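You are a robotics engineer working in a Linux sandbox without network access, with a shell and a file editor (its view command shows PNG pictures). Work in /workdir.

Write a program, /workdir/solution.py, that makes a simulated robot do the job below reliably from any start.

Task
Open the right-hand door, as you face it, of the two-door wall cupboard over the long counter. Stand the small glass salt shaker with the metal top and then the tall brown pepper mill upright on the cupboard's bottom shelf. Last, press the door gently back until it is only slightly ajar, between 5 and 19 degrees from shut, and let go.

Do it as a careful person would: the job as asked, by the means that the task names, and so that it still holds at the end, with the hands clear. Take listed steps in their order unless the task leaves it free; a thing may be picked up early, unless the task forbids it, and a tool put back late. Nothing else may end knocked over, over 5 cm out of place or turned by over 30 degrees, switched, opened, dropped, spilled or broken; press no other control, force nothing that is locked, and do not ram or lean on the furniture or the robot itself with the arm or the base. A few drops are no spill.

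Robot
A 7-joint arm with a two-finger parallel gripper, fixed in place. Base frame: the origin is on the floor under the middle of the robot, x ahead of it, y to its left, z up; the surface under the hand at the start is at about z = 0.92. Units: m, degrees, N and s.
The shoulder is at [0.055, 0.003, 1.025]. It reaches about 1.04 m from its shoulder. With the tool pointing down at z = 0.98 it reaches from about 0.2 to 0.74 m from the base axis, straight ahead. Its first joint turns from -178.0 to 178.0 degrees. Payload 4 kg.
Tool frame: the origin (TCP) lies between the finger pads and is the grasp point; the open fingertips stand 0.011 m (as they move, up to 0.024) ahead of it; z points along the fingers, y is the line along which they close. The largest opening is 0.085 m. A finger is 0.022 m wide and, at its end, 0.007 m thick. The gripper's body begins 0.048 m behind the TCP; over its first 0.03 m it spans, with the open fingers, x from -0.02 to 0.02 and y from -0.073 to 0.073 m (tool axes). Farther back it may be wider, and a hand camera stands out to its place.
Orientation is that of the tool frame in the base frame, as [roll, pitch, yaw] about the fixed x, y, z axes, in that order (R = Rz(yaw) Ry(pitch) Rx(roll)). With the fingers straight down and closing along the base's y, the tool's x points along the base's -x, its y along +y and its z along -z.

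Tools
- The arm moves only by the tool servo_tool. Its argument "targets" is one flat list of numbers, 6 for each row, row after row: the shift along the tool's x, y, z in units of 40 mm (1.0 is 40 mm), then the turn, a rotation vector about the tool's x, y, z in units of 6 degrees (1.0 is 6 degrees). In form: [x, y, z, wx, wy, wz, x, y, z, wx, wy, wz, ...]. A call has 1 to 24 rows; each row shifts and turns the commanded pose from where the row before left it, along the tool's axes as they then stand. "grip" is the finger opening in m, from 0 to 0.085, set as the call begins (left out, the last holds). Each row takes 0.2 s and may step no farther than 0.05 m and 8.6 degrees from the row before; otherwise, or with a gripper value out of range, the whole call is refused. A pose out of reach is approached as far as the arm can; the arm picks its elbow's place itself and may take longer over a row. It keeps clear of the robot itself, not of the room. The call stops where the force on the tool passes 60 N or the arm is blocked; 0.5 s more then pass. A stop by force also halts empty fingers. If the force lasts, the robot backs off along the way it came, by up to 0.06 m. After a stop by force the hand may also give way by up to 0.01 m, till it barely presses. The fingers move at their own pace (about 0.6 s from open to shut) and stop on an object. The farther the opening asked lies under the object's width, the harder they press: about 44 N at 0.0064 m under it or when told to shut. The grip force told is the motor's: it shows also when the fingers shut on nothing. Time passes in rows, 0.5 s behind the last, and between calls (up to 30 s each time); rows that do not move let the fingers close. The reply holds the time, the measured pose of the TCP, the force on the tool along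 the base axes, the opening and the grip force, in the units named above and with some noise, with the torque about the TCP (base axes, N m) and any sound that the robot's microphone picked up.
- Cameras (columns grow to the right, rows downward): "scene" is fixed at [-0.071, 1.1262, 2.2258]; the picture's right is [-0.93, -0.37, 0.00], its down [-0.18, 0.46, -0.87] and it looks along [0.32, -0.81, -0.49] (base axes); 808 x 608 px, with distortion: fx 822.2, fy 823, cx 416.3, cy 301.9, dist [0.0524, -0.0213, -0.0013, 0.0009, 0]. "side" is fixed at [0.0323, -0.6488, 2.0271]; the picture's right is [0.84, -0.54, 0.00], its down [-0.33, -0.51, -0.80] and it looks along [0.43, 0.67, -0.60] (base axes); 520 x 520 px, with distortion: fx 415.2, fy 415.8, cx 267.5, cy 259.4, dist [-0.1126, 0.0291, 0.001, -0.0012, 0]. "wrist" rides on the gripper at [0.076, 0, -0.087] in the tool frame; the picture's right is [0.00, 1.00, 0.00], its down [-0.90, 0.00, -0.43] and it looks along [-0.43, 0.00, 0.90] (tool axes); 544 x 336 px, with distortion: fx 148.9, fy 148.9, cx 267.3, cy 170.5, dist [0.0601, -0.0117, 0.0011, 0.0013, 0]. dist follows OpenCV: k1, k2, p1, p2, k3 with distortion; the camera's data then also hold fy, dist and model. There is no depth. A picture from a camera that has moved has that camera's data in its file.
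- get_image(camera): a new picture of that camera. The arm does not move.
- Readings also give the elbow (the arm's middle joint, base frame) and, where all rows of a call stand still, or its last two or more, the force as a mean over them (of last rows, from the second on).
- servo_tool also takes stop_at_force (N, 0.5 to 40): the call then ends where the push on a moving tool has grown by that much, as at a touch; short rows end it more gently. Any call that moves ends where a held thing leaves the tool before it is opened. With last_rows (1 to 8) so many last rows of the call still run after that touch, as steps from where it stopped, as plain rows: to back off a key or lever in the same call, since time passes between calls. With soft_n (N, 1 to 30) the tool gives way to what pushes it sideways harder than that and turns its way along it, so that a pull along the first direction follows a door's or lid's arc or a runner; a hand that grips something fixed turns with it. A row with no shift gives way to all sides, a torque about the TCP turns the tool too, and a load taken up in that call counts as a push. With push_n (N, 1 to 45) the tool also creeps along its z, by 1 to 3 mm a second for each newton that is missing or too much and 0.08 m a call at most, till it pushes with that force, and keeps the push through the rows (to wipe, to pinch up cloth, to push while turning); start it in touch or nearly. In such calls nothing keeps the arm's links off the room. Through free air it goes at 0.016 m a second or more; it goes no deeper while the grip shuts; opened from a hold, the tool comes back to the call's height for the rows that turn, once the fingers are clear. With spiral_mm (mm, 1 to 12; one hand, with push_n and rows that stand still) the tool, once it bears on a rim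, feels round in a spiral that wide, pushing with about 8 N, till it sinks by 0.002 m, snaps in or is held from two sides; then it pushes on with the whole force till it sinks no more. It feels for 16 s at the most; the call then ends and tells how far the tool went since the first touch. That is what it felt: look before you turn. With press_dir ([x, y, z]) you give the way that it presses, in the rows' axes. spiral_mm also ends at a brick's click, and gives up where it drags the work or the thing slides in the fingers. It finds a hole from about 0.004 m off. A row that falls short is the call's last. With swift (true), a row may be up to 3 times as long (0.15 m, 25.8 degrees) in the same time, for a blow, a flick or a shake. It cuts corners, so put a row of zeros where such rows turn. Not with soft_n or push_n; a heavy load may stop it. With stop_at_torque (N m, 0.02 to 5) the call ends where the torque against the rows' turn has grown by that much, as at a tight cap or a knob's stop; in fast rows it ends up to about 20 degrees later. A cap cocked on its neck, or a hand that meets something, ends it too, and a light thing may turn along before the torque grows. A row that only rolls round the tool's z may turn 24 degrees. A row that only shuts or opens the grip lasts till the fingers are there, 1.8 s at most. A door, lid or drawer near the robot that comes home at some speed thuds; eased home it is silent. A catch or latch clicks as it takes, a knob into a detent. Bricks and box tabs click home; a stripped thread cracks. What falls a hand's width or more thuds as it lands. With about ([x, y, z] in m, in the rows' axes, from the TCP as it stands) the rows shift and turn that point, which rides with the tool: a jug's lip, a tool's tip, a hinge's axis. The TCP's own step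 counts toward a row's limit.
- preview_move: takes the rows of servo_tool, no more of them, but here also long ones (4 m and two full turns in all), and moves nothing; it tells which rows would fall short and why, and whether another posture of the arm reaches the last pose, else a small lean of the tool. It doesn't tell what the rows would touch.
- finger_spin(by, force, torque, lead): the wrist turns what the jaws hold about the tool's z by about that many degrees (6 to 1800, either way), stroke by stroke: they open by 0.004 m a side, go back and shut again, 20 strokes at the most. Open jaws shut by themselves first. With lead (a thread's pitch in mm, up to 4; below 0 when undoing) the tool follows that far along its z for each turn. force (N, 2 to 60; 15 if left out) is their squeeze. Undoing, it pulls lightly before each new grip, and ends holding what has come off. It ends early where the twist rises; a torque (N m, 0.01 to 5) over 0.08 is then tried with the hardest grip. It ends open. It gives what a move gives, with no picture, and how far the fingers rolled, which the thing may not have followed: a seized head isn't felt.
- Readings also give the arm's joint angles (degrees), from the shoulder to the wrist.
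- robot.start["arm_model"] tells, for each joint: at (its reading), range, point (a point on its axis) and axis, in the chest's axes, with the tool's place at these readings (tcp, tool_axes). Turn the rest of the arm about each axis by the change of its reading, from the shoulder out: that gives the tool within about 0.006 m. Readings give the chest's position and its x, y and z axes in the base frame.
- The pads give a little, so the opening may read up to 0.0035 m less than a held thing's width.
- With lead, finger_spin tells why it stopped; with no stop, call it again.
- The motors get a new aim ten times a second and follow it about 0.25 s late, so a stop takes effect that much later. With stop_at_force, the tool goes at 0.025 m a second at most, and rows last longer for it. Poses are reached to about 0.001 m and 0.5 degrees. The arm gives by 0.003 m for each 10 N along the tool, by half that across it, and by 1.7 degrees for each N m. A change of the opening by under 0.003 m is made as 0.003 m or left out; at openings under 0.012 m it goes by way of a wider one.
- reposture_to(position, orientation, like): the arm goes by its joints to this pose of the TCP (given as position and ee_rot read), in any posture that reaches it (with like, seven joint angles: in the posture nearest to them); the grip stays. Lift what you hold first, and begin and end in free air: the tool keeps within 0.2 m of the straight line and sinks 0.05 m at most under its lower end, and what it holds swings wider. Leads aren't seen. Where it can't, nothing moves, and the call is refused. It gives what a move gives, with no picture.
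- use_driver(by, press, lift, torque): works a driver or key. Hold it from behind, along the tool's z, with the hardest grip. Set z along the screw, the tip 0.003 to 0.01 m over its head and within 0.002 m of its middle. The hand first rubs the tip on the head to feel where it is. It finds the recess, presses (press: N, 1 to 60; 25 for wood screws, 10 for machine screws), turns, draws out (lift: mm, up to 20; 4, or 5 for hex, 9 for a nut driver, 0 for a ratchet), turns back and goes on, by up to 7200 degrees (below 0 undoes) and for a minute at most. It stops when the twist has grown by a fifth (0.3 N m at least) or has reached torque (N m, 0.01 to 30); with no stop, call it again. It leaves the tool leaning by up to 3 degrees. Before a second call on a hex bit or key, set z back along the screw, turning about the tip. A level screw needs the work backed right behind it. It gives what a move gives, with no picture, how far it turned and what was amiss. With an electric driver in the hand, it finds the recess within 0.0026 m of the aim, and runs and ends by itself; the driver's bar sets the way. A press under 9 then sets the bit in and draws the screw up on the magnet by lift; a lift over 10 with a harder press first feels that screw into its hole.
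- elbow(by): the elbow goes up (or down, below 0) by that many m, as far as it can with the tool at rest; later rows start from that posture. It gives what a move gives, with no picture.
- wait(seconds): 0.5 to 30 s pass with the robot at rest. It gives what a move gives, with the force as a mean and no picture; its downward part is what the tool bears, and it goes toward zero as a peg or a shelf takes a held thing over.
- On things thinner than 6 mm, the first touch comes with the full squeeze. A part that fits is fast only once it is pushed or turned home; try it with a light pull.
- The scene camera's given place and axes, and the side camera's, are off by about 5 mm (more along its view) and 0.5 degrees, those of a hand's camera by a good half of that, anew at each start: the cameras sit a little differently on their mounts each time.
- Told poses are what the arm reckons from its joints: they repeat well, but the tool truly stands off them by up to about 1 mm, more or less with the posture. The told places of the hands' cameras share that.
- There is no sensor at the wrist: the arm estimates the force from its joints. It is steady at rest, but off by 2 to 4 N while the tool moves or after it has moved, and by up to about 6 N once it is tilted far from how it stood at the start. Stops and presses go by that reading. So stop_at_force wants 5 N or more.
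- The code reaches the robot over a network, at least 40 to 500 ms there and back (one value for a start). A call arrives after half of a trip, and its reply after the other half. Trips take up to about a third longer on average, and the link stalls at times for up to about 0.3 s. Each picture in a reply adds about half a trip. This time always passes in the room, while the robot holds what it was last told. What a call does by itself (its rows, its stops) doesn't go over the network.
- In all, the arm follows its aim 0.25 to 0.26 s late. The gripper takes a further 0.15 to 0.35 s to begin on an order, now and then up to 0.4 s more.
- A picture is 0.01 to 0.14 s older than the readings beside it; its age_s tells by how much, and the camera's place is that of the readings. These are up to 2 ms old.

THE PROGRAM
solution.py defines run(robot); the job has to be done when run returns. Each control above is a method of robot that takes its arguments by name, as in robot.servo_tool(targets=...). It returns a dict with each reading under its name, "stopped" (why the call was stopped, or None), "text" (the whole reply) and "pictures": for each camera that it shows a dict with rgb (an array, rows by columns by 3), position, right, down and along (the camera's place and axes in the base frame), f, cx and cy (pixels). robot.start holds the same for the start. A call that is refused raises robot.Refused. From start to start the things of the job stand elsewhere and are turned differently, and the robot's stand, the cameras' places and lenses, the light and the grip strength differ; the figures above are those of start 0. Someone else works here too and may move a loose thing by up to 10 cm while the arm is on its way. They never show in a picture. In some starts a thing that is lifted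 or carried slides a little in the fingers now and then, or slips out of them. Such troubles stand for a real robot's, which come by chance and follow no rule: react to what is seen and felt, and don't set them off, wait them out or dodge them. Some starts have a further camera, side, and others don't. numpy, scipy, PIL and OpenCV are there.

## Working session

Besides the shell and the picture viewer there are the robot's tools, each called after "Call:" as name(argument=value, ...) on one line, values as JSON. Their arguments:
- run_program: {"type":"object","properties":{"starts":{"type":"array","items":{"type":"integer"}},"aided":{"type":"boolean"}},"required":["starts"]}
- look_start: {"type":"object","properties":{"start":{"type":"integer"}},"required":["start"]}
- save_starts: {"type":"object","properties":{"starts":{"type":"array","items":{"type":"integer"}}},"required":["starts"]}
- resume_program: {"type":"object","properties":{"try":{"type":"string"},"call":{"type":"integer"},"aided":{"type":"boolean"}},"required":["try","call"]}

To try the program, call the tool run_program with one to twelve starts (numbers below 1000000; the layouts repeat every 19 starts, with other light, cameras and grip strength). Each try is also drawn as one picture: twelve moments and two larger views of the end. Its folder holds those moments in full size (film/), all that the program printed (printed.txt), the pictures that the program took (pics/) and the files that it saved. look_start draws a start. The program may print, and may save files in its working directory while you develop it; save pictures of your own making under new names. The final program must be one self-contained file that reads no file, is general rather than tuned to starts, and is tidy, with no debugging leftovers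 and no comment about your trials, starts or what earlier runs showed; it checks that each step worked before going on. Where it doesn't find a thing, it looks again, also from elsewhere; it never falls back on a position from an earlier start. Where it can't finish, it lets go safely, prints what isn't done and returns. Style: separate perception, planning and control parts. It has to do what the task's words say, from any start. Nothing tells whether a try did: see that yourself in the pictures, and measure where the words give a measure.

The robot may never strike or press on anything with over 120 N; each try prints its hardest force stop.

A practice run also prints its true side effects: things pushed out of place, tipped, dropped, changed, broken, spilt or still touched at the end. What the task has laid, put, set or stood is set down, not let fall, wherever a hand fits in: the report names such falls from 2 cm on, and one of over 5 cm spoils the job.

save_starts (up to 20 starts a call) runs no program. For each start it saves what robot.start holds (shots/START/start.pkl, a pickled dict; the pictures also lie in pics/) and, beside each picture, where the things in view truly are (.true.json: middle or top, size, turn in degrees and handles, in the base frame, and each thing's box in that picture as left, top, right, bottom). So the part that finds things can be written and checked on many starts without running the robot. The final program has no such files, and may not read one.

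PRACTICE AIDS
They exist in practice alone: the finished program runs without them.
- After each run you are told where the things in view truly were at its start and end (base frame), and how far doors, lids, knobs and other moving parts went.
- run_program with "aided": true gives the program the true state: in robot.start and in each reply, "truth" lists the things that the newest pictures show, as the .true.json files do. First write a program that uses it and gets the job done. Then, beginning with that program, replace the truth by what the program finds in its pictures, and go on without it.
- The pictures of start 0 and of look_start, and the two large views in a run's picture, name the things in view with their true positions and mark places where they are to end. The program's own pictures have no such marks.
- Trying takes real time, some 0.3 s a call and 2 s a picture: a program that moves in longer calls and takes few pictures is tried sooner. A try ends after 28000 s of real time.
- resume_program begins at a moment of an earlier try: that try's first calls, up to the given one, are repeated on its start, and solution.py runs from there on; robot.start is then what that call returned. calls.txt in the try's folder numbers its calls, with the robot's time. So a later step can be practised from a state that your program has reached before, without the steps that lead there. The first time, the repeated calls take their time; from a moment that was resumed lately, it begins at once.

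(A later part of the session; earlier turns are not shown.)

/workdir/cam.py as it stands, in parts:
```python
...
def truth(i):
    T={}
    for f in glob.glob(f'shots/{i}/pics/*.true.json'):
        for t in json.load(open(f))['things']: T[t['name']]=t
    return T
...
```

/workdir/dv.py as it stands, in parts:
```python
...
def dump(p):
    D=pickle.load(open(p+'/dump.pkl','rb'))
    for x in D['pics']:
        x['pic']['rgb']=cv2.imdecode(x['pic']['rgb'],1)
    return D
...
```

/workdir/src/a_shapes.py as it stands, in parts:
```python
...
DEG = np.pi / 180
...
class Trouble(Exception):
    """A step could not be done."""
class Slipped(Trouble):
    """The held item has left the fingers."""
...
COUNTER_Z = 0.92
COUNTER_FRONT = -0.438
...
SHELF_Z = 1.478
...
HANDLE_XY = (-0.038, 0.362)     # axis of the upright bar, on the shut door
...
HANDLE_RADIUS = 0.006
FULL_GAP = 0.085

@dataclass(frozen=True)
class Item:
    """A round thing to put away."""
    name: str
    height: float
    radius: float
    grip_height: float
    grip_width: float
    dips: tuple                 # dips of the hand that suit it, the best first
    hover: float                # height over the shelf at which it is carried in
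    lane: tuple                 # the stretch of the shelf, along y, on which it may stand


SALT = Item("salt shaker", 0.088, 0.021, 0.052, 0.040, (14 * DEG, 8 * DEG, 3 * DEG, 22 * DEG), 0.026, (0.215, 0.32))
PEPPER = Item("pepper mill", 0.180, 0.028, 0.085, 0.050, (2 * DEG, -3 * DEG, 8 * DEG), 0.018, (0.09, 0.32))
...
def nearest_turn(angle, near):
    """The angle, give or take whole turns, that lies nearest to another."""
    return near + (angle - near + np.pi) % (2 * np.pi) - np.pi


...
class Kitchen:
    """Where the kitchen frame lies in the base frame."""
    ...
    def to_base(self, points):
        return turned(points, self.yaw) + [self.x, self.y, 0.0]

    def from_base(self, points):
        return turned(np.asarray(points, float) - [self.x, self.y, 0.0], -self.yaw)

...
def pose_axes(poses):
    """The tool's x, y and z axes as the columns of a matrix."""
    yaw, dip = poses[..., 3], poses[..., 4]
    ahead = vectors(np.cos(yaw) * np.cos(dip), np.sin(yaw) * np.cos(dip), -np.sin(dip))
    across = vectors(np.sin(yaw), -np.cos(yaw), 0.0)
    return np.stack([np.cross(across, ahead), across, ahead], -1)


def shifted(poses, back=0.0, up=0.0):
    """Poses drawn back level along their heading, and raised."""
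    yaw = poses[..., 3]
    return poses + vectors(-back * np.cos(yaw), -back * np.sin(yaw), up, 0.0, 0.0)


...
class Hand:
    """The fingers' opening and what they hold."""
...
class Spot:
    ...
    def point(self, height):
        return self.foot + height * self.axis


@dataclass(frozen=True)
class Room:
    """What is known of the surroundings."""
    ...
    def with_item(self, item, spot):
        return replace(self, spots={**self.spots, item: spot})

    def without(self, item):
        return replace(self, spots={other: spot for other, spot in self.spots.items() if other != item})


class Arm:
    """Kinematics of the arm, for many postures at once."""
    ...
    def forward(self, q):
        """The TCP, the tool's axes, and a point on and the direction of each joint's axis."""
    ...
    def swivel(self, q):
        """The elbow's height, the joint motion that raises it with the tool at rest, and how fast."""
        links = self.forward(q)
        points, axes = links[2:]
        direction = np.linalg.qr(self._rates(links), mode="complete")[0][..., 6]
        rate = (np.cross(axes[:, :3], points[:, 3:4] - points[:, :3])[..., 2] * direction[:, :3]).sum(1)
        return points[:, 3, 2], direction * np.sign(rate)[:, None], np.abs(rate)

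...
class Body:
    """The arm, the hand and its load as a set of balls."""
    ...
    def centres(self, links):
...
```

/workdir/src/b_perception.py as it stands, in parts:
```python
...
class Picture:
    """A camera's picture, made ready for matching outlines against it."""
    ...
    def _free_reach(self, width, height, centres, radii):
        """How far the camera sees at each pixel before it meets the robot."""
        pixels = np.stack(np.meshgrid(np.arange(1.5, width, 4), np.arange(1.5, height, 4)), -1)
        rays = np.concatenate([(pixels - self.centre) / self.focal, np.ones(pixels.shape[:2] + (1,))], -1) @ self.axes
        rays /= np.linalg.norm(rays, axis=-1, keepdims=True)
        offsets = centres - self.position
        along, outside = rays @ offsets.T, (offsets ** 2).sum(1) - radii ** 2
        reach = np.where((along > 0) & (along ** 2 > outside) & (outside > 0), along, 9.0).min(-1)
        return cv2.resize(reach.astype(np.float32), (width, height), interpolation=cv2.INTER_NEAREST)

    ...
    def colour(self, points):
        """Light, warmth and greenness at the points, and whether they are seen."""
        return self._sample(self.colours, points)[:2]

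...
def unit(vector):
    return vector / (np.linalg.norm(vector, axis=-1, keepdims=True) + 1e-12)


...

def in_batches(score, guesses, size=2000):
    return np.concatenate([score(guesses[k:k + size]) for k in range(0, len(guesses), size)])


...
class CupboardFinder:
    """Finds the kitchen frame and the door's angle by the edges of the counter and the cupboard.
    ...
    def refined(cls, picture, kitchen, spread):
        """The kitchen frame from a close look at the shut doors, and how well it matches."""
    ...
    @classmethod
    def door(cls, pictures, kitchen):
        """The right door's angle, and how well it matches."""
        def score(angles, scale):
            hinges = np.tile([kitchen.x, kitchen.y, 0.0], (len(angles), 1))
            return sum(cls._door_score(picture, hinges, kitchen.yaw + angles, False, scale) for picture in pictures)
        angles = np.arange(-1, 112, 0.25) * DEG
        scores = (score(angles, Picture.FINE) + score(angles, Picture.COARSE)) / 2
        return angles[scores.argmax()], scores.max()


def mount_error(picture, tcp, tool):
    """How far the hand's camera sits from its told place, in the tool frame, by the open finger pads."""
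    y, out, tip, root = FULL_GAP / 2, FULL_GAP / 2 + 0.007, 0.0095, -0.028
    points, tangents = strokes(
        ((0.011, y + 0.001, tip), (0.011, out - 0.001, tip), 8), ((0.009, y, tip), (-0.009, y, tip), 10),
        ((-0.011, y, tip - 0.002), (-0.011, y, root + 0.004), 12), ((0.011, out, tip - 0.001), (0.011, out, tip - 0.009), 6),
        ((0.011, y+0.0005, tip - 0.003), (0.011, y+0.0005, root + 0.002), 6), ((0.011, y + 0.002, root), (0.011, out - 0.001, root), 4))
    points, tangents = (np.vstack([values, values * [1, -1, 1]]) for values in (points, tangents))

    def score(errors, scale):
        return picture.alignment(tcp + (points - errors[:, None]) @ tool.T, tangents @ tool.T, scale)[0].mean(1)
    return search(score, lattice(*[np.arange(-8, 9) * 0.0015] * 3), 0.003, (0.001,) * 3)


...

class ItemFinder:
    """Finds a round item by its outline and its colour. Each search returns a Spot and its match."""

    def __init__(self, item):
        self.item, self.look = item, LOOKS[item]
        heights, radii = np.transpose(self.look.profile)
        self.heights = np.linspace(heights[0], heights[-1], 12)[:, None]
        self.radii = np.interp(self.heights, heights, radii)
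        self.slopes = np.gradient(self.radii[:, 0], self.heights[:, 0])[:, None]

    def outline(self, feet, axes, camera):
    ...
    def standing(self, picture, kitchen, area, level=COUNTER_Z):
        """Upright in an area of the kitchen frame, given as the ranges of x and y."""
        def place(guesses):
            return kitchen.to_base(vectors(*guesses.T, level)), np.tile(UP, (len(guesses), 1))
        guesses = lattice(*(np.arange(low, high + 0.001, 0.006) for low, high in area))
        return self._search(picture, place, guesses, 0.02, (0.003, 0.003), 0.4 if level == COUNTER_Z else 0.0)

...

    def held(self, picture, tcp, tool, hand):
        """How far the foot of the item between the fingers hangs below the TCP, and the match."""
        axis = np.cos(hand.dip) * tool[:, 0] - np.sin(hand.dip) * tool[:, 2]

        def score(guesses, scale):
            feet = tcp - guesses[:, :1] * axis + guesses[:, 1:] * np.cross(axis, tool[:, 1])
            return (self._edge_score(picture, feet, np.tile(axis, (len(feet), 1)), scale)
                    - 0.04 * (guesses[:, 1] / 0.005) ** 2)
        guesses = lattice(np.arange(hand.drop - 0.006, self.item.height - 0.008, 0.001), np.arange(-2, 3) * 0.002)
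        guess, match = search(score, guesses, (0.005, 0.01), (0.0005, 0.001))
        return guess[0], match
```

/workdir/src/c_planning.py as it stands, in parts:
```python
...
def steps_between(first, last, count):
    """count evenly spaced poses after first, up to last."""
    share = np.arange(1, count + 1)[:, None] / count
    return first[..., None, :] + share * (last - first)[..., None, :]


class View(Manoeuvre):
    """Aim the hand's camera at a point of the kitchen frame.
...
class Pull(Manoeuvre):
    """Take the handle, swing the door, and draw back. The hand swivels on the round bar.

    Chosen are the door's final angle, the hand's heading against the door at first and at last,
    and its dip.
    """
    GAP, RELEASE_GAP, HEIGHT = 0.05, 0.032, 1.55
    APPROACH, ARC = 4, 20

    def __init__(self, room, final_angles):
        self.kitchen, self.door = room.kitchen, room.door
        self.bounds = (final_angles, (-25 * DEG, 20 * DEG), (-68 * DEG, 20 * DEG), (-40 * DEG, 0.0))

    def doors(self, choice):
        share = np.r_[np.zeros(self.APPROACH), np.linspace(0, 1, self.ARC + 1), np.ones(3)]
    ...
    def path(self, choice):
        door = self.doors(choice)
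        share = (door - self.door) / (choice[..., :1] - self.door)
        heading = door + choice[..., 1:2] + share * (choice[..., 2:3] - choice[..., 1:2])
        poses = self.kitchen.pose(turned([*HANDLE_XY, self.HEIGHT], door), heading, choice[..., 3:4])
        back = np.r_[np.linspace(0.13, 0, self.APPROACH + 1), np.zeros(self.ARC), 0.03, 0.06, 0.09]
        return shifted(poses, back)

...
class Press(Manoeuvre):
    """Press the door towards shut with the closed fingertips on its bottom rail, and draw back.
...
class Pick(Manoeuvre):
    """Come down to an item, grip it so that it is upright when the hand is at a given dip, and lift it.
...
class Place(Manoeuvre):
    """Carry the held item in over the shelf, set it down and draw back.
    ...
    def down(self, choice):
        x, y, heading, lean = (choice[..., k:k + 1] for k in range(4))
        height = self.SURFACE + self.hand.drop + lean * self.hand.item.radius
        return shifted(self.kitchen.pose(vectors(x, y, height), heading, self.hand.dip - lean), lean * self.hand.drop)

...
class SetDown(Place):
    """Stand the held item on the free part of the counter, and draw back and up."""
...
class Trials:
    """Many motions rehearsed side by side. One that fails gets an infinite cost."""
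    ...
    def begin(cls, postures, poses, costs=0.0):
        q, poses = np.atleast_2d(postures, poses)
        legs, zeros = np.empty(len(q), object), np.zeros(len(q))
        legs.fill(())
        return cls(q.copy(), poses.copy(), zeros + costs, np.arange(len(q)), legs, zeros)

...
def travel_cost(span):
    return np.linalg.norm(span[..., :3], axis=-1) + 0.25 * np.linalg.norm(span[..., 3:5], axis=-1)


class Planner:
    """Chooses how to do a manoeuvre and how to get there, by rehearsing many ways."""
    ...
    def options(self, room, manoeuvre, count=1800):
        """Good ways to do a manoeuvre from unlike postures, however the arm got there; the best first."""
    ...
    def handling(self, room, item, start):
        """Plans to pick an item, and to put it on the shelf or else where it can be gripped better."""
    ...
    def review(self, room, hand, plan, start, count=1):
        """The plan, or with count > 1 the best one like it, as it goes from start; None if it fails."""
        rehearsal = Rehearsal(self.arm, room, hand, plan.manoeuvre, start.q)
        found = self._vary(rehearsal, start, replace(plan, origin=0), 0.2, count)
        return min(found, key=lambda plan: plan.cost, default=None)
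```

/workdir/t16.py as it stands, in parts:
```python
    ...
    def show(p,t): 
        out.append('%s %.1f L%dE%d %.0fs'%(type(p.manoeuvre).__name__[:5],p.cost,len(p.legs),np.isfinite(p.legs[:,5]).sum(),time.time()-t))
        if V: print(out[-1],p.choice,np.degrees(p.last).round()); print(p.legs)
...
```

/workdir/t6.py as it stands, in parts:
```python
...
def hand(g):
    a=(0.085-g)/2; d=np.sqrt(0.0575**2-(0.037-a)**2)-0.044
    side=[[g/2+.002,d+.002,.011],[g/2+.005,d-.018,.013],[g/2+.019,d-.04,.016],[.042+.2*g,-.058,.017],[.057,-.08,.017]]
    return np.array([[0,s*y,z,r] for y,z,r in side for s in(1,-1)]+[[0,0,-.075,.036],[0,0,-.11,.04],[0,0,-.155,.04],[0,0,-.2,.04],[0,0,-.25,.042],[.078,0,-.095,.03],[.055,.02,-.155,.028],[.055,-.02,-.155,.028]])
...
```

```bash
cd /workdir && cat > src/d_control.py <<'E'


# ======================================================================================
# Control
# ======================================================================================

class Driver:
    """Moves the arm, keeps its latest readings, and notices when a held item is lost."""

    MOST_ROWS, ROW_SHIFT, ROW_TURN = 24, 0.04, 6 * DEG      # the servo's limit and units
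    BRISK, STEADY, SLOW, FEELING = 0.03, 0.018, 0.008, 0.001    # strides: the shift in one row
    TURN_PER_STRIDE = 200 * DEG
    GIVE = 0.00015              # how far the arm yields to each newton across the tool

    def __init__(self, robot):
        self.robot, self.reading = robot, robot.start
        self.loaded = False
        self.pose = np.zeros(5)
        self.anchor()

    @property
    def frame(self):
        """The TCP and the tool's axes as they read."""
        turn = Rotation.from_euler("xyz", self.reading["ee_rot"], degrees=True)
        return np.array(self.reading["position"]), turn.as_matrix()

    @property
    def posture(self):
        return np.radians(self.reading["joint angles"])

    @property
    def gap(self):
        return self.reading["finger_gap"]

    @property
    def force(self):
        return np.array(self.reading["force"])

    def anchor(self):
        """Take the pose as it reads for the one commanded."""
        self.aim = tcp, tool = self.frame
        yaw = nearest_turn(np.arctan2(tool[0, 1], -tool[1, 1]), self.pose[3])
        self.pose = np.r_[tcp, yaw, np.arctan2(-tool[2, 2], tool[2, 0])]

    def _note(self, reading):
        self.reading = reading
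        if reading["stopped"]:
            self.anchor()
        if self.loaded and (self.gap < 0.02 or "left the tool" in (reading["stopped"] or "")):
            self.loaded = False
            raise Slipped("the item slipped out of the fingers")

    def rest(self, seconds=0.5):
        self._note(self.robot.wait(seconds=seconds))

    def grip(self, gap):
        self.loaded = False
        self._note(self.robot.servo_tool(targets=[0.0] * 24, grip=float(gap)))

    def raise_elbow(self, by):
        self._note(self.robot.elbow(by=float(by)))
        self.anchor()

    def glide(self, poses, stride, **options):
        """Run the tool straight from pose to pose. Tells whether it got to the last one."""
        steps, turn = [self.pose], max(stride * self.TURN_PER_STRIDE, 2 * DEG)
        for pose in np.atleast_2d(poses):
            span = pose - steps[-1]
            count = int(max(np.linalg.norm(span[:3]) / stride, np.linalg.norm(span[3:]) / turn)) + 1
            steps += list(steps_between(steps[-1], pose, count))
        for k in range(1, len(steps), self.MOST_ROWS):
            rows = np.concatenate([self._row(pose) for pose in steps[k:k + self.MOST_ROWS]])
            self._note(self.robot.servo_tool(targets=rows.tolist(), **options))
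            if self.reading["stopped"] or np.linalg.norm(self.frame[0] - self.aim[0]) > 0.015:
                self.anchor()
                return False
        return True

    def _row(self, pose):
        """The servo's row that takes the commanded pose on to the given one."""
        tcp, tool = self.aim
        self.pose, self.aim = pose, (pose[:3], pose_axes(pose))
        turn = Rotation.from_matrix(tool.T @ self.aim[1]).as_rotvec()
        return np.r_[(pose[:3] - tcp) @ tool / self.ROW_SHIFT, turn / self.ROW_TURN]

    def follow(self, poses, stride, **options):
        """Glide along a path that begins near by, whatever whole turns its yaw is counted with."""
        poses = np.atleast_2d(poses)
        self.pose = np.r_[self.pose[:3], nearest_turn(self.pose[3], poses[0, 3]), self.pose[4]]
        return self.glide(poses, stride, **options)

    def lower_till_borne(self, pose, leeway):
        """Lower the load towards a pose, and by the leeway beyond, till something bears it. Tells whether it does."""
        for _ in range(6):
            self.rest()
            height = self.frame[0][2]
            if self.follow(shifted(pose, up=-leeway), self.FEELING, stop_at_force=6):
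                return False
            # A stop well above the pose counts only if the tool gets no farther when tried again.
            reached = self.frame[0][2]
            if reached < pose[2] + 0.003 or reached > height - 0.004:
                return True
        return False

    def swing(self, poses, hinge, least_gap):
        """Take a gripped handle along its arc, yielding where it pulls towards the hinge or away from it."""
        free, offset = self.force, np.zeros(5)
        for piece in np.array_split(poses, 5):
            if not self.follow(piece + offset, self.STEADY) or self.gap < least_gap:
                return False
            outward = unit((self.pose[:3] - hinge) * [1.0, 1.0, 0.0])
            push = (self.force - free) @ outward
            offset[:3] += self.GIVE * (push - np.clip(push, -3, 3)) * outward
        return True
E
python - <<'E'
p='/workdir/src/b_perception.py'; s=open(p).read()
s=s.replace('''    def door(cls, pictures, kitchen):
        """The right door's angle, and how well it matches."""''','''    def door(cls, pictures, kitchen, least=-1 * DEG, most=112 * DEG):
        """The right door's angle, and how well it matches."""''').replace("angles = np.arange(-1, 112, 0.25) * DEG","angles = np.arange(least, most, 0.25 * DEG)")
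s=s.replace("y+0.0005","y + 0.0005")
s=s.replace('''def in_batches(''','''def square(point, half):
    """The ranges of x and y around a point."""
    return (point[0] - half, point[0] + half), (point[1] - half, point[1] + half)


def in_batches(''')
s=s.replace('''class ItemFinder:
    """Finds a round item by its outline and its colour. Each search returns a Spot and its match."""
''','''@dataclass(frozen=True)
class Sighting:
    """Where an item seems to be."""
    spot: Spot
    support: float              # by how much the pictures match better than chance, in all
    close: float                # the match in the first picture, the hand's


class ItemFinder:
    """Finds a round item by its outline and its colour. A search in one picture returns a Spot and its match."""

    CHANCE, CLEAR = 0.3, 0.42   # matches that mean nothing, and that can be relied on from near by
''')
s=s.replace('''    def held(self''','''    def sightings(self, pictures, kitchen, area, upright):
        """The best find in each picture of an area of the counter, held against all of them."""
        find, found = self.standing if upright else self.lying, []
        for picture in pictures:
            spot, match = find(picture, kitchen, area)
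            if match > self.CHANCE:
                around = square(kitchen.from_base(spot.point(self.item.height / 2)), 0.024)
                spots, matches = zip(*(find(other, kitchen, around) for other in pictures))
                support = np.maximum(np.array(matches) - self.CHANCE, 0).sum()
                found.append(Sighting(spots[0] if matches[0] > self.CLEAR else spot, support, matches[0]))
        return found

    def held(self''')
s+='''

class Eyes:
    """Takes pictures and makes them ready."""

    def __init__(self, robot, arm, driver):
        self.robot, self.arm, self.driver = robot, arm, driver
        self.cameras = sorted(robot.start["pictures"], key=lambda camera: camera != "wrist")
        self.mount_errors = []

    def _ready(self, camera, data):
        body, (tcp, tool) = Body(Hand(self.driver.gap)), self.driver.frame
        if camera == "wrist":
            if self.driver.gap > FULL_GAP - 0.001 and len(self.mount_errors) < 5:
                self.mount_errors.append(mount_error(Picture(data, np.zeros((0, 3)), np.zeros(0)), tcp, tool)[0])
            data = {**data, "position": data["position"] + tool @ np.median(self.mount_errors or [np.zeros(3)], axis=0)}
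        return Picture(data, body.centres(self.arm.forward(self.driver.posture[None]))[0], body.radii)

    def first(self):
        """The pictures given at the start, the hand's first."""
        return [self._ready(camera, self.robot.start["pictures"][camera]) for camera in self.cameras]

    def look(self, camera="wrist"):
        return self._ready(camera, self.robot.get_image(camera=camera)["pictures"][camera])

    def look_round(self):
        """New pictures from all cameras, the hand's first."""
        return [self.look(camera) for camera in self.cameras]
'''
s=s.replace("along, 9.0).min(-1)","along, 9.0).min(-1, initial=9.0)")
open(p,'w').write(s)
E
cat > src/e_job.py <<'E'


# ======================================================================================
# The job
# ======================================================================================

class Job:
    """The steps of the job: each looks, plans, moves and checks, and may be tried again."""

    WORKTOP = ((COUNTER_FRONT, -0.08), (-0.45, 0.8))        # where the items may be, kitchen frame
    LOOKOUTS = ((-0.28, 0.2), (-0.28, -0.15), (-0.28, 0.5))
    OPEN, AJAR, AJAR_LEEWAY = 66 * DEG, 12 * DEG, 4 * DEG

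    def __init__(self, robot):
        self.robot, self.arm, self.driver = robot, Arm(robot.start), Driver(robot)
        self.eyes, self.planner = Eyes(robot, self.arm, self.driver), Planner(self.arm)
        self.room, self.hand = None, Hand()
        self.shelved = []
        self.fallen = {}        # Item -> where it left the hand, kitchen frame
        self.mistaken = []      # places where an item seemed to be, but was not seen from near by

    def do(self):
        steps = [("find the cupboard", self.find_cupboard, 3), ("open the door", self.open_door, 4),
                 ("stand the salt shaker on the shelf", lambda: self.stow(SALT), 8),
                 ("stand the pepper mill on the shelf", lambda: self.stow(PEPPER), 8),
                 ("press the door back till it is ajar", self.leave_ajar, 5)]
        for done, (_, step, tries) in enumerate(steps):
            trouble = self.attempt(step, tries)
            if trouble:
                self.attempt(self.let_go, 3)
                print(f"Stopped, as {trouble}. Not done: {'; '.join(name for name, _, _ in steps[done:])}.")
                return
        print("Done: both are on the shelf and the door is ajar.")

    def attempt(self, step, tries):
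        """Try a step till it works; returns the last trouble if it never does."""
        for _ in range(tries):
            try:
                return step()
            except (Trouble, self.robot.Refused) as error:
                trouble = error
                print(f"Trouble: {trouble}.")
                if self.hand.item and not self.driver.loaded:
                    self.note_loss()
                self.driver.anchor()
        return trouble

    # ---- Getting about

    @property
    def here(self):
        return Trials.begin(self.driver.posture, self.driver.pose)

    def plan(self, manoeuvre):
        plans = self.planner.plans(self.room, self.hand, manoeuvre, self.planner.options(self.room, manoeuvre), self.here)
        if not plans:
            raise Trouble("the arm finds no clear way")
        return plans[0]

    def adapt(self, plan):
        """The plan suited to where the arm now is: as it stands, a little changed, or made anew."""
        for count in (1, 250):
            found = self.planner.review(self.room, self.hand, plan, self.here, count)
            if found and found.cost < plan.cost + (0.5 if count == 1 else 3.0):
                return found
        return self.plan(plan.manoeuvre)

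    def travel(self, plan):
        """Go leg by leg to where a plan's manoeuvre begins; returns the plan as it then stands."""
        for _ in range(16):
            self.driver.anchor()
            plan = self.adapt(plan)
            (*pose, height), later = plan.legs[0], plan.legs[1:]
            if not len(later) and np.isnan(height) and travel_cost(pose - self.driver.pose) < 0.015:
                return plan
            if not self.driver.glide(pose, Driver.STEADY if self.hand.item else Driver.BRISK):
                raise Trouble("the arm was held up on its way")
            if np.isfinite(height):
                self.driver.raise_elbow(height - self.arm.swivel(self.driver.posture[None])[0][0])
            plan = replace(plan, legs=later if len(later) else np.array([[*pose, np.nan]]))
        raise Trouble("the arm doesn't go where it should")

    def go(self, manoeuvre):
        return self.travel(self.plan(manoeuvre))

    def set_gap(self, gap):
        if abs(self.driver.gap - gap) > 0.003:
            self.driver.grip(gap)
        self.hand = Hand(gap)

    def move(self, poses, stride, **options):
        if not self.driver.follow(poses, stride, **options):
            raise Trouble("the hand met something")

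    # ---- The cupboard and its door

    def view_doors(self):
        self.go(View(self.room, (0.0, 0.4, 1.6), (-50 * DEG, 50 * DEG), (-40 * DEG, 0.0), (0.26, 0.40)))

    def find_cupboard(self):
        pictures = self.eyes.look_round() if self.room else self.eyes.first()
        kitchen, match = CupboardFinder.kitchen(pictures)
        if match < 0.6 and not self.room:
            self.move(self.driver.pose + [-0.06, 0.0, 0.12, 0.0, 0.0], Driver.STEADY)
            pictures += self.eyes.look_round()
            kitchen, match = CupboardFinder.kitchen(pictures)
        if match < 0.4:
            raise Trouble("the cupboard isn't seen")
        self.room = Room(kitchen)
        self.survey(pictures)
        self.view_doors()
        kitchen, match = CupboardFinder.refined(self.eyes.look(), kitchen, 0.048)
        if match < 0.2:
            raise Trouble("the cupboard isn't where it seemed to be")
        self.room = replace(self.room, kitchen=kitchen)

    def measure_door(self):
        """Take the door's angle from a look at it."""
        self.view_doors()
        angle, match = CupboardFinder.door([self.eyes.look()], self.room.kitchen)
        if match < 0.2:
            angle, match = CupboardFinder.door(self.eyes.look_round(), self.room.kitchen)
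        if match < 0.2:
            raise Trouble("the door isn't seen")
        self.room = replace(self.room, door=max(angle, 0.0))

    def pull_door(self, final_angles):
        plan = self.go(Pull(self.room, final_angles))
        if self.room.door == 0:
            kitchen, match = CupboardFinder.refined(self.eyes.look(), self.room.kitchen, 0.008)
            if match > 0.2:
                self.room = replace(self.room, kitchen=kitchen)
        path, held = Pull(self.room, final_angles).path(plan.choice), slice(Pull.APPROACH + 1, Pull.APPROACH + Pull.ARC + 1)
        self.set_gap(Pull.GAP)
        gripped = self.driver.follow(path[:held.start], Driver.SLOW, stop_at_force=12)
        if gripped:
            self.driver.grip(0.0)
            gripped = abs(self.driver.gap - 2 * HANDLE_RADIUS) < 0.004
        swung = gripped and self.driver.swing(path[held], self.room.kitchen.to_base([0.0, 0.0, 0.0]), HANDLE_RADIUS)
        self.set_gap(Pull.RELEASE_GAP)
        self.move(shifted(self.driver.pose, Pull.RETREAT), Driver.STEADY)
        x, y, _ = self.room.kitchen.from_base(shifted(self.driver.pose, -Pull.RETREAT)[:3])
        if gripped:
            self.room = replace(self.room, door=np.arctan2(y, x) - np.arctan2(HANDLE_XY[1], HANDLE_XY[0]))
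        if not swung:
            self.measure_door()
            raise Trouble("the hand lost the door's handle" if gripped else "the hand missed the door's handle")

    def open_door(self):
        if self.room.door < self.OPEN:
            self.pull_door((70 * DEG, 100 * DEG))
        # The door may have swung on after it was let go.
        angle, match = CupboardFinder.door(self.eyes.look_round(), self.room.kitchen,
                                           self.room.door - 15 * DEG, self.room.door + 10 * DEG)
        if match < 0.2:
            self.measure_door()
        elif abs(angle - self.room.door) > 4 * DEG:
            self.room = replace(self.room, door=angle)
        if self.room.door < self.OPEN:
            raise Trouble("the door isn't open far enough")

    def leave_ajar(self):
        if self.room.door < self.AJAR - self.AJAR_LEEWAY:
            self.pull_door((30 * DEG, 40 * DEG))
        if self.room.door > self.AJAR + self.AJAR_LEEWAY:
            self.set_gap(0.0)
            path = self.go(Press(self.room, self.AJAR)).path
            if self.driver.follow(path[:Press.APPROACH + Press.ARC + 1], Driver.SLOW, stop_at_force=25):
                self.room = replace(self.room, door=self.AJAR)
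                self.move(path[-2:], Driver.STEADY)
            else:
                self.move(shifted(self.driver.pose, Press.STAND_OFF), Driver.STEADY)
        self.measure_door()
        if abs(self.room.door - self.AJAR) > self.AJAR_LEEWAY:
            raise Trouble(f"the door stands at {self.room.door / DEG:.0f} degrees")

    # ---- Finding the items

    def locate(self, item, pictures):
        """The best sighting of an item on the counter, near where it was if it still is there; or None."""
        finder, kitchen, known = ItemFinder(item), self.room.kitchen, self.room.spots.get(item)

        def best(area, *stances):
            area = np.clip(area, *np.transpose(self.WORKTOP)[..., None])
            found = [sighting for upright in stances for sighting in finder.sightings(pictures, kitchen, area, upright)
                     if all(np.linalg.norm(sighting.spot.foot - place) > 0.03 for place in self.mistaken)]
            return max(found, key=lambda sighting: sighting.support, default=Sighting(None, 0.0, 0.0))
        searches = [(self.WORKTOP, True, False)]
        if known:
            searches.insert(0, (square(kitchen.from_base(known.point(item.height / 2)), 0.13), known.upright))
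        elif item in self.fallen:
            searches.insert(0, (square(self.fallen[item], 0.25), True, False))
        else:
            searches.insert(0, (self.WORKTOP, True))
        for search_, enough in zip(searches, (0.25, 0.15)):
            sighting = best(*search_)
            if sighting.support > enough:
                return sighting
        return None

    def survey(self, pictures):
        """Bring the places of the items on the counter up to date; returns their sightings."""
        sightings = {item: self.locate(item, pictures) for item in (SALT, PEPPER)
                     if item not in self.shelved and item is not self.hand.item}
        for item, sighting in sightings.items():
            if sighting:
                self.room = self.room.with_item(item, sighting.spot)
        return sightings

    def find(self, item):
        """Look for the items from where the hand is, and from over the counter till this one and the others are known."""
        lookouts = [self.fallen[item][:2]] if item in self.fallen else []
        for lookout in [None, *lookouts, *self.LOOKOUTS]:
            if lookout is not None:
                self.go(View(self.room, (*lookout, COUNTER_Z), (-130 * DEG, 130 * DEG), (35 * DEG, 75 * DEG), (0.29, 0.38)))
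            self.survey(self.eyes.look_round())
            if len(self.room.spots) == 2:
                return
        if item not in self.room.spots:
            raise Trouble(f"the {item.name} isn't seen")

    def note_loss(self):
        """After a slip, forget where the item is and let it come to rest."""
        self.fallen[self.hand.item] = self.room.kitchen.from_base(self.driver.frame[0])
        self.set_gap(FULL_GAP)
        self.driver.rest(2.0)

    # ---- Moving the items

    def stow(self, item):
        for _ in range(3):
            plan = self.plan(Place(self.room, self.hand)) if self.hand.item else self.take(item)
            self.put(plan)
            if item in self.shelved:
                return
        raise Trouble(f"the {item.name} can't be gripped so that it goes into the cupboard")

    def take(self, item):
        """Pick an item up; returns the plan for putting it down."""
        self.set_gap(FULL_GAP)
        self.find(item)
        plan, onward = self.planner.handling(self.room, item, self.here)
        for _ in range(3):
            plan, before = self.travel(plan), self.room.spots[item]
            sighting = self.survey(self.eyes.look_round())[item]
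            if not sighting or (sighting.close < ItemFinder.CLEAR and sighting.spot.near(before, 0.04)):
                self.mistaken.append(before.foot)
                self.room = self.room.without(item)
                raise Trouble(f"the {item.name} isn't where it seemed to be")
            if sighting.spot.near(before, 0.03):
                break
            plan, onward = self.planner.handling(self.room, item, self.here)
        else:
            raise Trouble(f"the {item.name} doesn't stay where it is")
        dip = plan.manoeuvre.hand.dip
        plan = self.travel(replace(plan, manoeuvre=Pick(self.room, item, dip)))
        self.grip_item(item, dip, plan.choice)
        return onward

    def grip_item(self, item, dip, choice):
        """Go down to an item, look once more, grip it and lift it."""
        pick, before, finder = Pick(self.room, item, dip), self.room.spots[item], ItemFinder(item)
        path = pick.path(choice)
        self.set_gap(pick.gap)
        try:
            self.move(path[:Pick.NEAR + 1], Driver.STEADY)
            around = square(self.room.kitchen.from_base(before.point(item.height / 2)), 0.03)
            spot, match = (finder.standing if before.upright else finder.lying)(self.eyes.look(), self.room.kitchen, around)
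            if match < finder.CLEAR or not spot.near(before, 0.025):
                raise Trouble(f"the {item.name} is no longer in front of the hand")
            self.room = self.room.with_item(item, spot)
            pick = Pick(self.room, item, dip)
            path = pick.path(np.clip(choice, *np.transpose(pick.bounds)))
            self.move(path[Pick.NEAR:Pick.GRIP + 1], Driver.SLOW, stop_at_force=10)
            self.driver.grip(0.0)
            if not item.grip_width - 0.009 < self.driver.gap < item.grip_width + 0.004:
                self.driver.grip(pick.gap)
                raise Trouble(f"the fingers missed the {item.name}")
        except Trouble:
            self.driver.follow(path[Pick.NEAR::-1], Driver.STEADY)
            raise
        self.room, self.hand, self.driver.loaded = self.room.without(item), pick.hand, True
        self.fallen.pop(item, None)
        self.move(path[Pick.GRIP + 1:], Driver.STEADY)

    def put(self, plan):
        """Stand the held item on the shelf or the counter, as planned, and check that it stands."""
        item, finder, kind = self.hand.item, ItemFinder(self.hand.item), type(plan.manoeuvre)
        plan, gripped = self.travel(plan), self.hand
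        # The item may have slid down between the fingers.
        drop = finder.held(self.eyes.look(), *self.driver.frame, gripped)[0]
        if drop > gripped.drop + 0.003:
            self.hand = replace(gripped, drop=drop)
            plan = self.travel(replace(plan, manoeuvre=kind(self.room, self.hand)))
        path, place = plan.path, plan.manoeuvre
        try:
            self.move(path[:Place.OVER + 1], Driver.SLOW, stop_at_force=10)
            if not self.driver.lower_till_borne(path[Place.DOWN], self.hand.drop - gripped.drop + 0.014):
                raise Trouble(f"nothing bears the {item.name}")
        except Slipped:
            self.fallen[item] = self.room.kitchen.from_base(self.driver.frame[0])
        except Trouble:
            self.driver.follow(path[self.passed(path[:Place.OVER + 1])::-1], Driver.SLOW)
            raise
        self.set_gap(place.gap)
        self.room = self.room.with_item(item, place.spot(plan.choice))
        rise = max(self.driver.pose[2] - path[Place.DOWN, 2], 0.0)
        self.driver.follow(shifted(path[Place.DOWN + 1:], up=rise), Driver.SLOW)
        if kind is Place:
            self.check_shelf(item)

    def passed(self, path):
        """The last step of a path that the hand has passed."""
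        return int((np.linalg.norm(path[:, :3] - path[0, :3], axis=1) <= np.linalg.norm(self.driver.pose[:3] - path[0, :3])).sum()) - 1

    def check_shelf(self, item):
        """See that an item stands where it was put, from where the hand is or else from farther off."""
        finder, kitchen = ItemFinder(item), self.room.kitchen
        place = kitchen.from_base(self.room.spots[item].foot)
        for second_look in (False, True):
            if second_look:
                self.go(View(self.room, place + [0.0, 0.0, 0.05], (-35 * DEG, 20 * DEG), (-10 * DEG, 10 * DEG), (0.17, 0.26)))
            spot, match = finder.standing(self.eyes.look(), kitchen, square(place, 0.04), SHELF_Z)
            if match > 0.17:
                self.room = self.room.with_item(item, spot)
                self.shelved.append(item)
                return
        self.room = self.room.without(item)
        self.fallen.setdefault(item, place)
        raise Trouble(f"the {item.name} isn't seen standing on the shelf")

    def let_go(self):
        """Leave nothing in the hand."""
        if self.hand.item:
            self.put(self.plan(SetDown(self.room, self.hand)))


def run(robot):
    Job(robot).do()
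E
python - <<'E'
p='/workdir/src/a_shapes.py'; s=open(p).read()
s=s.replace('''        return self.foot + height * self.axis
''','''        return self.foot + height * self.axis

    def near(self, other, distance):
        return np.linalg.norm(self.foot - other.foot) < distance and self.axis @ other.axis > 0.9
''')
open(p,'w').write(s)
p='/workdir/src/c_planning.py'; s=open(p).read()
s=s.replace("GAP, RELEASE_GAP, HEIGHT = 0.05, 0.032, 1.55","GAP, RELEASE_GAP, HEIGHT, RETREAT = 0.05, 0.032, 1.55, 0.09").replace("np.zeros(self.ARC), 0.03, 0.06, 0.09]","np.zeros(self.ARC), np.linspace(0, self.RETREAT, 4)[1:]]")
open(p,'w').write(s)
E
cat > spy.py <<'E'


# ---- practice harness (not part of the final program)
import pickle,time,traceback,builtins
np.set_printoptions(precision=3,suppress=True,linewidth=220)
LOG=open('log.txt','w')
def log(*a): builtins.print(*a,file=LOG,flush=True)
def print(*a): log('PRINT',*a); builtins.print(*a)
class Spy:
    def __init__(s,r):
        s.r=r; s.start=dict(r.start); s.Refused=r.Refused; s.log=[]; s.pics=[]; s.truth={}; s.tr(r.start); s.last=r.start; s.tag='start'; s.job=None; s.lifts=0
        if NOSIDE: s.start['pictures']={k:v for k,v in r.start['pictures'].items() if k!='side'}
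        for c,p in r.start['pictures'].items(): s.keep(c,p,r.start)
    def tr(s,o):
        for x in o.get('truth') or []: s.truth[x['name']]=x
    def keep(s,cam,p,o):
        p=dict(p); p['rgb']=cv2.imencode('.png',p['rgb'])[1]
        s.pics.append(dict(cam=cam,pic=p,tag=s.tag,truth=dict(s.truth),seen=[x['name'] for x in o.get('truth') or []],reading={k:v for k,v in s.last.items() if k not in('pictures','truth')},call=len(s.log),kitchen=s.job and s.job.room and tuple(vars(s.job.room.kitchen).values()),hand=s.job and (s.job.hand.item and s.job.hand.item.name,s.job.hand.dip,s.job.hand.drop)))
    def __getattr__(s,n):
        def f(**kw):
            s.tag='/'.join(x.name for x in traceback.extract_stack() if x.name in vars(Job) and x.name not in('do','attempt','go','move','__init__'))
            try: o=getattr(s.r,n)(**kw)
            except s.Refused as e: log('  REFUSED',n,e); raise
            s.tr(o); oo={k:v for k,v in o.items() if k not in('pictures','truth')}; s.log.append((n,kw,oo,s.tag))
            if n=='get_image': s.keep(kw['camera'],o['pictures'][kw['camera']],o); log('  %d pic %s %s'%(len(s.log),kw['camera'],s.tag))
            else:
                s.last=o
                log('  %d %s t%.0f'%(len(s.log),n[:5],o['t']),s.tag.split('/')[-1],'r%d'%(len(kw.get('targets',[]))//6),{k:round(v,3) for k,v in kw.items() if k!='targets'} or '',o['position'],'F',o['force'],'g',o['finger_gap'],o['finger_force'],np.round(o['joint angles']).astype(int),(o['stopped'] or '')[:70],o.get('heard',''))
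            return o
        return f
def true(it):
    t=SPY.truth.get(it.name); return t and (t['centre'],t.get('tilt'))
def wrap(cls,name,show):
    raw=vars(cls)[name]; f=getattr(cls,name)
    def g(*a,**k):
        t=time.time(); r=f(*a,**k); m=show(r,*a,**k)
        if m: log('*',name,m,'%.1fs'%(time.time()-t))
        return r
    setattr(cls,name,staticmethod(g) if isinstance(raw,classmethod) else g)
def kerr(K):
    d=SPY.truth.get('right pantry cupboard door')
    if not d: return np.array([K.x,K.y,K.yaw/DEG])
    if not hasattr(Spy,'K'):
        piv=np.array(d['pivot']); h=np.array(d['handles'][0])-piv; Spy.K=Kitchen(piv[0],piv[1],np.radians(5*round(np.degrees(np.arctan2(h[1],h[0])-np.arctan2(0.362,-0.038))/5)))
    return 'err',np.r_[(Spy.K.from_base(K.to_base([-0.038,0.362,0]))-[-0.038,0.362,0])[:2]*1000,(K.yaw-Spy.K.yaw)/DEG].round(1)
def sp(it,s): return '%s %s %s true %s'%(it.name[:4],s.point(it.height/2),'up' if s.upright else 'lie%.0f'%np.degrees(np.arctan2(s.axis[1],s.axis[0])),true(it))
def pl(p): return p and '%s c%.1f L%d E%d %s'%(type(p.manoeuvre).__name__,p.cost,len(p.legs),np.isfinite(p.legs[:,5]).sum(),p.choice)
wrap(CupboardFinder,'kitchen',lambda r,*a:'%s m%.2f'%(kerr(r[0]),r[1]))
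wrap(CupboardFinder,'refined',lambda r,*a:'%s m%.2f'%(kerr(r[0]),r[1]))
wrap(CupboardFinder,'door',lambda r,p,*a:'%.1f m%.2f n%d true %s'%(r[0]/DEG,r[1],len(p),SPY.truth.get('right pantry cupboard door',{}).get('now')))
wrap(Job,'locate',lambda r,j,it,p:'sup%.2f close%.2f %s'%(r.support,r.close,sp(it,r.spot)) if r else '%s NONE %s'%(it.name,true(it)))
for n in('standing','lying'): wrap(ItemFinder,n,lambda r,f,*a:'m%.2f %s'%(r[1],sp(f.item,r[0])) if traceback.extract_stack()[-3].name in vars(Job) else None)
wrap(ItemFinder,'held',lambda r,f,p,tcp,tool,h:'drop %.4f m%.2f was %.4f true %s'%(*r,h.drop,true(f.item) and (round(tcp[2]-true(f.item)[0][2]+f.item.height/2,4),true(f.item)[1])))
wrap(Planner,'handling',lambda r,*a:'dip %.0f %s | %s'%(r[0].manoeuvre.hand.dip/DEG,pl(r[0]),pl(r[1])))
wrap(Job,'plan',lambda r,*a:pl(r))
wrap(Planner,'review',lambda r,s,room,h,p,st,n:'n%d %.1f -> %s'%(n,p.cost,pl(r)) if n>1 or not r else None)
_put=Job.put
def put(j,plan):
    SPY.lifts+=1
    if SPY.lifts in DROPS:
        rng=np.random.default_rng(int(SPY.start['joint angles'][0]*10+9999)+SPY.lifts)
        j.driver.glide(j.driver.pose+[0,0,-0.06,0,rng.uniform(.15,.5)],0.02)
        log('FORCED DROP'); j.driver._note(SPY.servo_tool(targets=[0.,0,0,0,0,0]*3,grip=0.085)); j.driver.loaded=False; raise Slipped('forced drop')
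    return _put(j,plan)
Job.put=put
def run(robot):
    global SPY
    SPY=Spy(robot); t=time.time()
    try: SPY.job=Job(SPY); SPY.job.do()
    except Exception: log(traceback.format_exc()); raise
    finally: pickle.dump(dict(log=SPY.log,pics=SPY.pics),open('dump.pkl','wb')); log('real %.0f s'%(time.time()-t))
E
cat > build.sh <<'E'
#!/bin/bash
# build.sh final | spy [NOSIDE] [DROPS]
cd /workdir; cat src/[a-e]_*.py > solution.py
if [ "$1" = spy ]; then printf '\nNOSIDE=%s; DROPS=%s\n' "${2:-False}" "${3:-()}" >> solution.py; cat spy.py >> solution.py; fi
python -m py_compile solution.py && python -m pyflakes solution.py 2>/dev/null | head
E
chmod +x build.sh; ./build.sh spy; wc -l solution.py
```

```text
1780 solution.py
```

Call:
run_program(starts=[52,53], aided=true)

```text
start 52: the program ran to its end; ended at 52 s after 22 calls; force stops 0; side effects: none; picture: runs/009_start52/film.png
truly, at the start (base frame, m): right pantry cupboard door middle [0.627, 0.001, 1.818], turned to 0.0 degrees (shut 0.0, open 108.0); salt shaker middle [0.223, -0.01, 0.964], turned 97.0 degrees; pepper mill middle [0.265, -0.131, 1.01], turned 5.0 degrees; kitchen scale tare button middle [0.491, 0.087, 0.939], slid to -0.0 (shut 0.0, open 0.002); stoneware mixing bowl middle [0.59, -0.1, 0.977], turned -90.0 degrees; kitchen scale middle [0.575, 0.145, 0.929], turned -88.0 degrees; trivet middle [0.55, -0.35, 0.929], turned -82.0 degrees; serving spoon middle [0.61, 0.278, 0.931], turned 2.0 degrees; pepper top middle [0.522, 0.378, 0.944], turned -90.0 degrees
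truly, at the end (base frame, m): right pantry cupboard door middle [0.42, -0.224, 1.818], turned to 100.0 degrees (shut 0.0, open 108.0); salt shaker middle [0.223, -0.01, 0.964], turned 97.0 degrees; pepper mill middle [0.265, -0.131, 1.01], turned 5.0 degrees
truly, parts that move: right pantry cupboard door turns from 0 (shut) to 108 (open) degrees: 0 at the start, 0 to 100.6 on the way, 100 at the end; kitchen scale tare button slides from 0 (shut) to 2 (open) mm: -0 at the start, -0 to -0 on the way, -0 at the end; left pantry cupboard door turns from 0 (shut) to 108 (open) degrees: 0 at the start, 0 to 0 on the way, 0 at the end
Trouble: the door isn't open far enough.
Trouble: the arm finds no clear way.
Trouble: the arm finds no clear way.
Trouble: the arm finds no clear way.
Stopped, as the arm finds no clear way. Not done: open the door; stand the salt shaker on the shelf; stand the pepper mill on the shelf; press the door back till it is ajar.

start 53: the program ran to its end; ended at 51 s after 19 calls; force stops 0; side effects: none; picture: runs/009_start53/film.png
truly, at the start (base frame, m): right pantry cupboard door middle [0.677, 0.051, 1.818], turned to 0.0 degrees (shut 0.0, open 108.0); salt shaker middle [0.327, 0.204, 0.964], turned 171.0 degrees; pepper mill middle [0.323, -0.091, 1.01], turned -108.0 degrees; kitchen scale tare button middle [0.541, 0.137, 0.939], slid to -0.0 (shut 0.0, open 0.002); stoneware mixing bowl middle [0.64, -0.05, 0.977], turned -90.0 degrees; kitchen scale middle [0.625, 0.195, 0.929], turned -88.0 degrees; serving spoon middle [0.66, 0.328, 0.931], turned 2.0 degrees; pepper top middle [0.572, 0.428, 0.944], turned -90.0 degrees; trivet middle [0.6, -0.3, 0.929], turned -82.0 degrees; hollowed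 pepper middle [0.68, 0.435, 0.961], turned -53.0 degrees; lid middle [0.918, 0.092, 1.014], turned -86.0 degrees; dial middle [0.775, -0.23, 0.968], turned to 0.0 degrees (shut 0.0, open 355.0); lid middle [0.91, -0.068, 1.051], turned -98.0 degrees
truly, at the end (base frame, m): right pantry cupboard door middle [0.47, -0.174, 1.818], turned to 100.0 degrees (shut 0.0, open 108.0); salt shaker middle [0.327, 0.204, 0.964], turned 171.0 degrees; pepper mill middle [0.323, -0.091, 1.01], turned -108.0 degrees
truly, parts that move: right pantry cupboard door turns from 0 (shut) to 108 (open) degrees: 0 at the start, 0 to 100 on the way, 100 at the end; kitchen scale tare button slides from 0 (shut) to 2 (open) mm: -0 at the start, -0 to -0 on the way, -0 at the end; dial turns from 0 (shut) to 355 (open) degrees: 0 at the start, 0 to 0 on the way, 0 at the end; left pantry cupboard door turns from 0 (shut) to 108 (open) degrees: 0 at the start, 0 to 0 on the way, 0 at the end
Trouble: the door isn't open far enough.
Trouble: the arm finds no clear way.
Trouble: the arm finds no clear way.
Trouble: the arm finds no clear way.
Stopped, as the arm finds no clear way. Not done: open the door; stand the salt shaker on the shelf; stand the pepper mill on the shelf; press the door back till it is ajar.
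```

```bash
cd /workdir && cut -c1-230 runs/009_start52/log.txt; grep '^\*' runs/009_start53/log.txt | cut -c1-200
```

```text
* kitchen ('err', array([7.6, 1.2, 0.4])) m0.89 2.2s
* locate sup0.87 close0.58 salt [ 0.233 -0.009  0.964] up true ([0.223, -0.01, 0.964], 0) 0.5s
* locate sup1.29 close0.72 pepp [ 0.265 -0.131  1.01 ] up true ([0.265, -0.131, 1.01], 0) 0.5s
* plan View c3.8 L2 E1 [ 0.507 -0.354  0.323] 3.1s
  1 servo t12 travel r24  [0.4283, -0.0138, 1.2004] F [0.2, -0.4, 0.9] g 0.0851 0.1 [-100    4 -113   83   20   85  -50]  
  2 servo t15 travel r12  [0.4562, -0.0227, 1.2356] F [-2.0, -0.4, -0.3] g 0.0851 0.2 [ -82   37 -122   81   33   85    4]  
  3 elbow t16 travel r0 {'by': -0.004} [0.4561, -0.0224, 1.2356] F [-2.1, -0.3, -0.2] g 0.0851 0.1 [ -82   37 -122   81   33   85    4]  
  4 servo t19 travel r14  [0.3611, 0.0533, 1.4886] F [-0.1, 1.9, -1.0] g 0.0851 0.0 [-130   50 -154  121   44   -7  -25]  
  5 pic wrist find_cupboard
* refined ('err', array([0.5, 0.3, 0.3])) m0.34 0.3s
* plan Pull c1.5 L3 E0 [ 1.745  0.298 -0.79  -0.467] 2.3s
  6 servo t24 travel r5  [0.4685, -0.0033, 1.529] F [-0.1, 1.3, -2.6] g 0.0851 0.0 [ -95   47 -114  114   52  -45  -14]  
  7 servo t25 travel r5  [0.5343, 0.0958, 1.4997] F [-1.6, 0.8, 0.9] g 0.0851 0.1 [-114   12 -132  119    0  -55   12]  
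  8 servo t27 travel r4  [0.4568, 0.1253, 1.5498] F [-1.8, -0.8, -1.2] g 0.0851 0.1 [-127   26 -159  114  -22  -30   35]  
  9 pic wrist open_door/pull_door
* refined ('err', array([4.1, 2.4, 0.4])) m0.32 0.0s
  10 servo t29 set_gap r4 {'grip': 0.05} [0.4568, 0.1253, 1.5499] F [-1.6, -0.8, -1.5] g 0.0499 0.0 [-126   26 -159  114  -21  -30   35]  
  11 servo t35 pull_door r21 {'stop_at_force': 12} [0.5835, 0.1671, 1.5502] F [-1.4, 0.7, -1.2] g 0.0499 0.0 [-106    7 -127  100   -1  -33    8]  
  12 servo t37 pull_door r4 {'grip': 0.0} [0.5835, 0.1644, 1.5502] F [-0.7, -1.1, -1.0] g 0.0112 20.7 [-106    7 -127  100   -2  -33    8]  
  13 servo t39 pull_door r8  [0.4616, 0.1299, 1.5502] F [1.0, -2.6, -1.5] g 0.0112 21.4 [-115   29 -148  112   -6  -26   24]  
  14 servo t41 pull_door r8  [0.3597, 0.0561, 1.5503] F [1.5, 2.9, -0.3] g 0.0112 20.6 [-119   50 -154  115   -4   -7   27]  
  15 servo t44 pull_door r8  [0.2887, -0.0497, 1.55] F [-2.2, 3.1, -2.0] g 0.0112 20.5 [-116   66 -153  106   -1   19   29]  
  16 servo t46 pull_door r8  [0.2592, -0.1722, 1.5502] F [-5.0, 0.5, -2.3] g 0.0112 20.2 [-108   75 -151   86    0   46   32]  
  17 servo t48 pull_door r8  [0.2733, -0.2974, 1.5504] F [-2.9, 2.3, -5.9] g 0.0112 20.5 [ -96   73 -148   54    2   74   35]  
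  18 servo t50 set_gap r4 {'grip': 0.032} [0.2733, -0.2971, 1.5522] F [-0.1, 2.0, -1.7] g 0.032 0.1 [ -96   73 -148   54    2   74   35]  
  19 servo t52 pull_door r5  [0.2217, -0.3717, 1.5521] F [1.0, 1.9, -2.0] g 0.032 0.0 [ -95   67 -148   27    1   95   34]  
  20 pic wrist open_door
  21 pic scene open_door
  22 pic side open_door
* door -261.3 m0.93 n3 true 100.0 0.0s
PRINT Trouble: the door isn't open far enough.
PRINT Trouble: the arm finds no clear way.
PRINT Trouble: the arm finds no clear way.
PRINT Trouble: the arm finds no clear way.
PRINT Stopped, as the arm finds no clear way. Not done: open the door; stand the salt shaker on the shelf; stand the pepper mill on the shelf; press the door back till it is ajar.
real 66 s
* kitchen ('err', array([ -2.4, -13.8,  -0.2])) m0.88 2.2s
* locate sup0.90 close0.44 salt [0.336 0.195 0.964] up true ([0.327, 0.204, 0.964], 0) 0.6s
* locate sup1.07 close0.23 pepp [ 0.315 -0.093  1.01 ] up true ([0.323, -0.091, 1.01], 0) 0.5s
* plan View c2.8 L3 E0 [ 0.008 -0.375  0.325] 2.8s
* refined ('err', array([ 1.7,  2.6, -0.3])) m0.40 0.3s
* plan Pull c0.6 L1 E0 [ 1.745  0.204 -0.775 -0.346] 1.5s
* refined ('err', array([ 0.4,  1.7, -0.2])) m0.33 0.0s
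* door -260.0 m0.89 n3 true 100.0 0.0s
```

```bash
cd /workdir && python - <<'E'
p='src/e_job.py'; s=open(p).read()
s=s.replace('''        self.set_gap(Pull.RELEASE_GAP)
        self.move(shifted(self.driver.pose, Pull.RETREAT), Driver.STEADY)
        x, y, _ = self.room.kitchen.from_base(shifted(self.driver.pose, -Pull.RETREAT)[:3])
        if gripped:
            self.room = replace(self.room, door=np.arctan2(y, x) - np.arctan2(HANDLE_XY[1], HANDLE_XY[0]))
''','''        if gripped:
            x, y, _ = self.room.kitchen.from_base(self.driver.pose[:3])
            self.room = replace(self.room, door=np.angle(complex(x, y) / complex(*HANDLE_XY)))
        self.set_gap(Pull.RELEASE_GAP)
        self.move(shifted(self.driver.pose, Pull.RETREAT), Driver.STEADY)
''')
open(p,'w').write(s)
E
./build.sh spy
```

```text
(no output)
```

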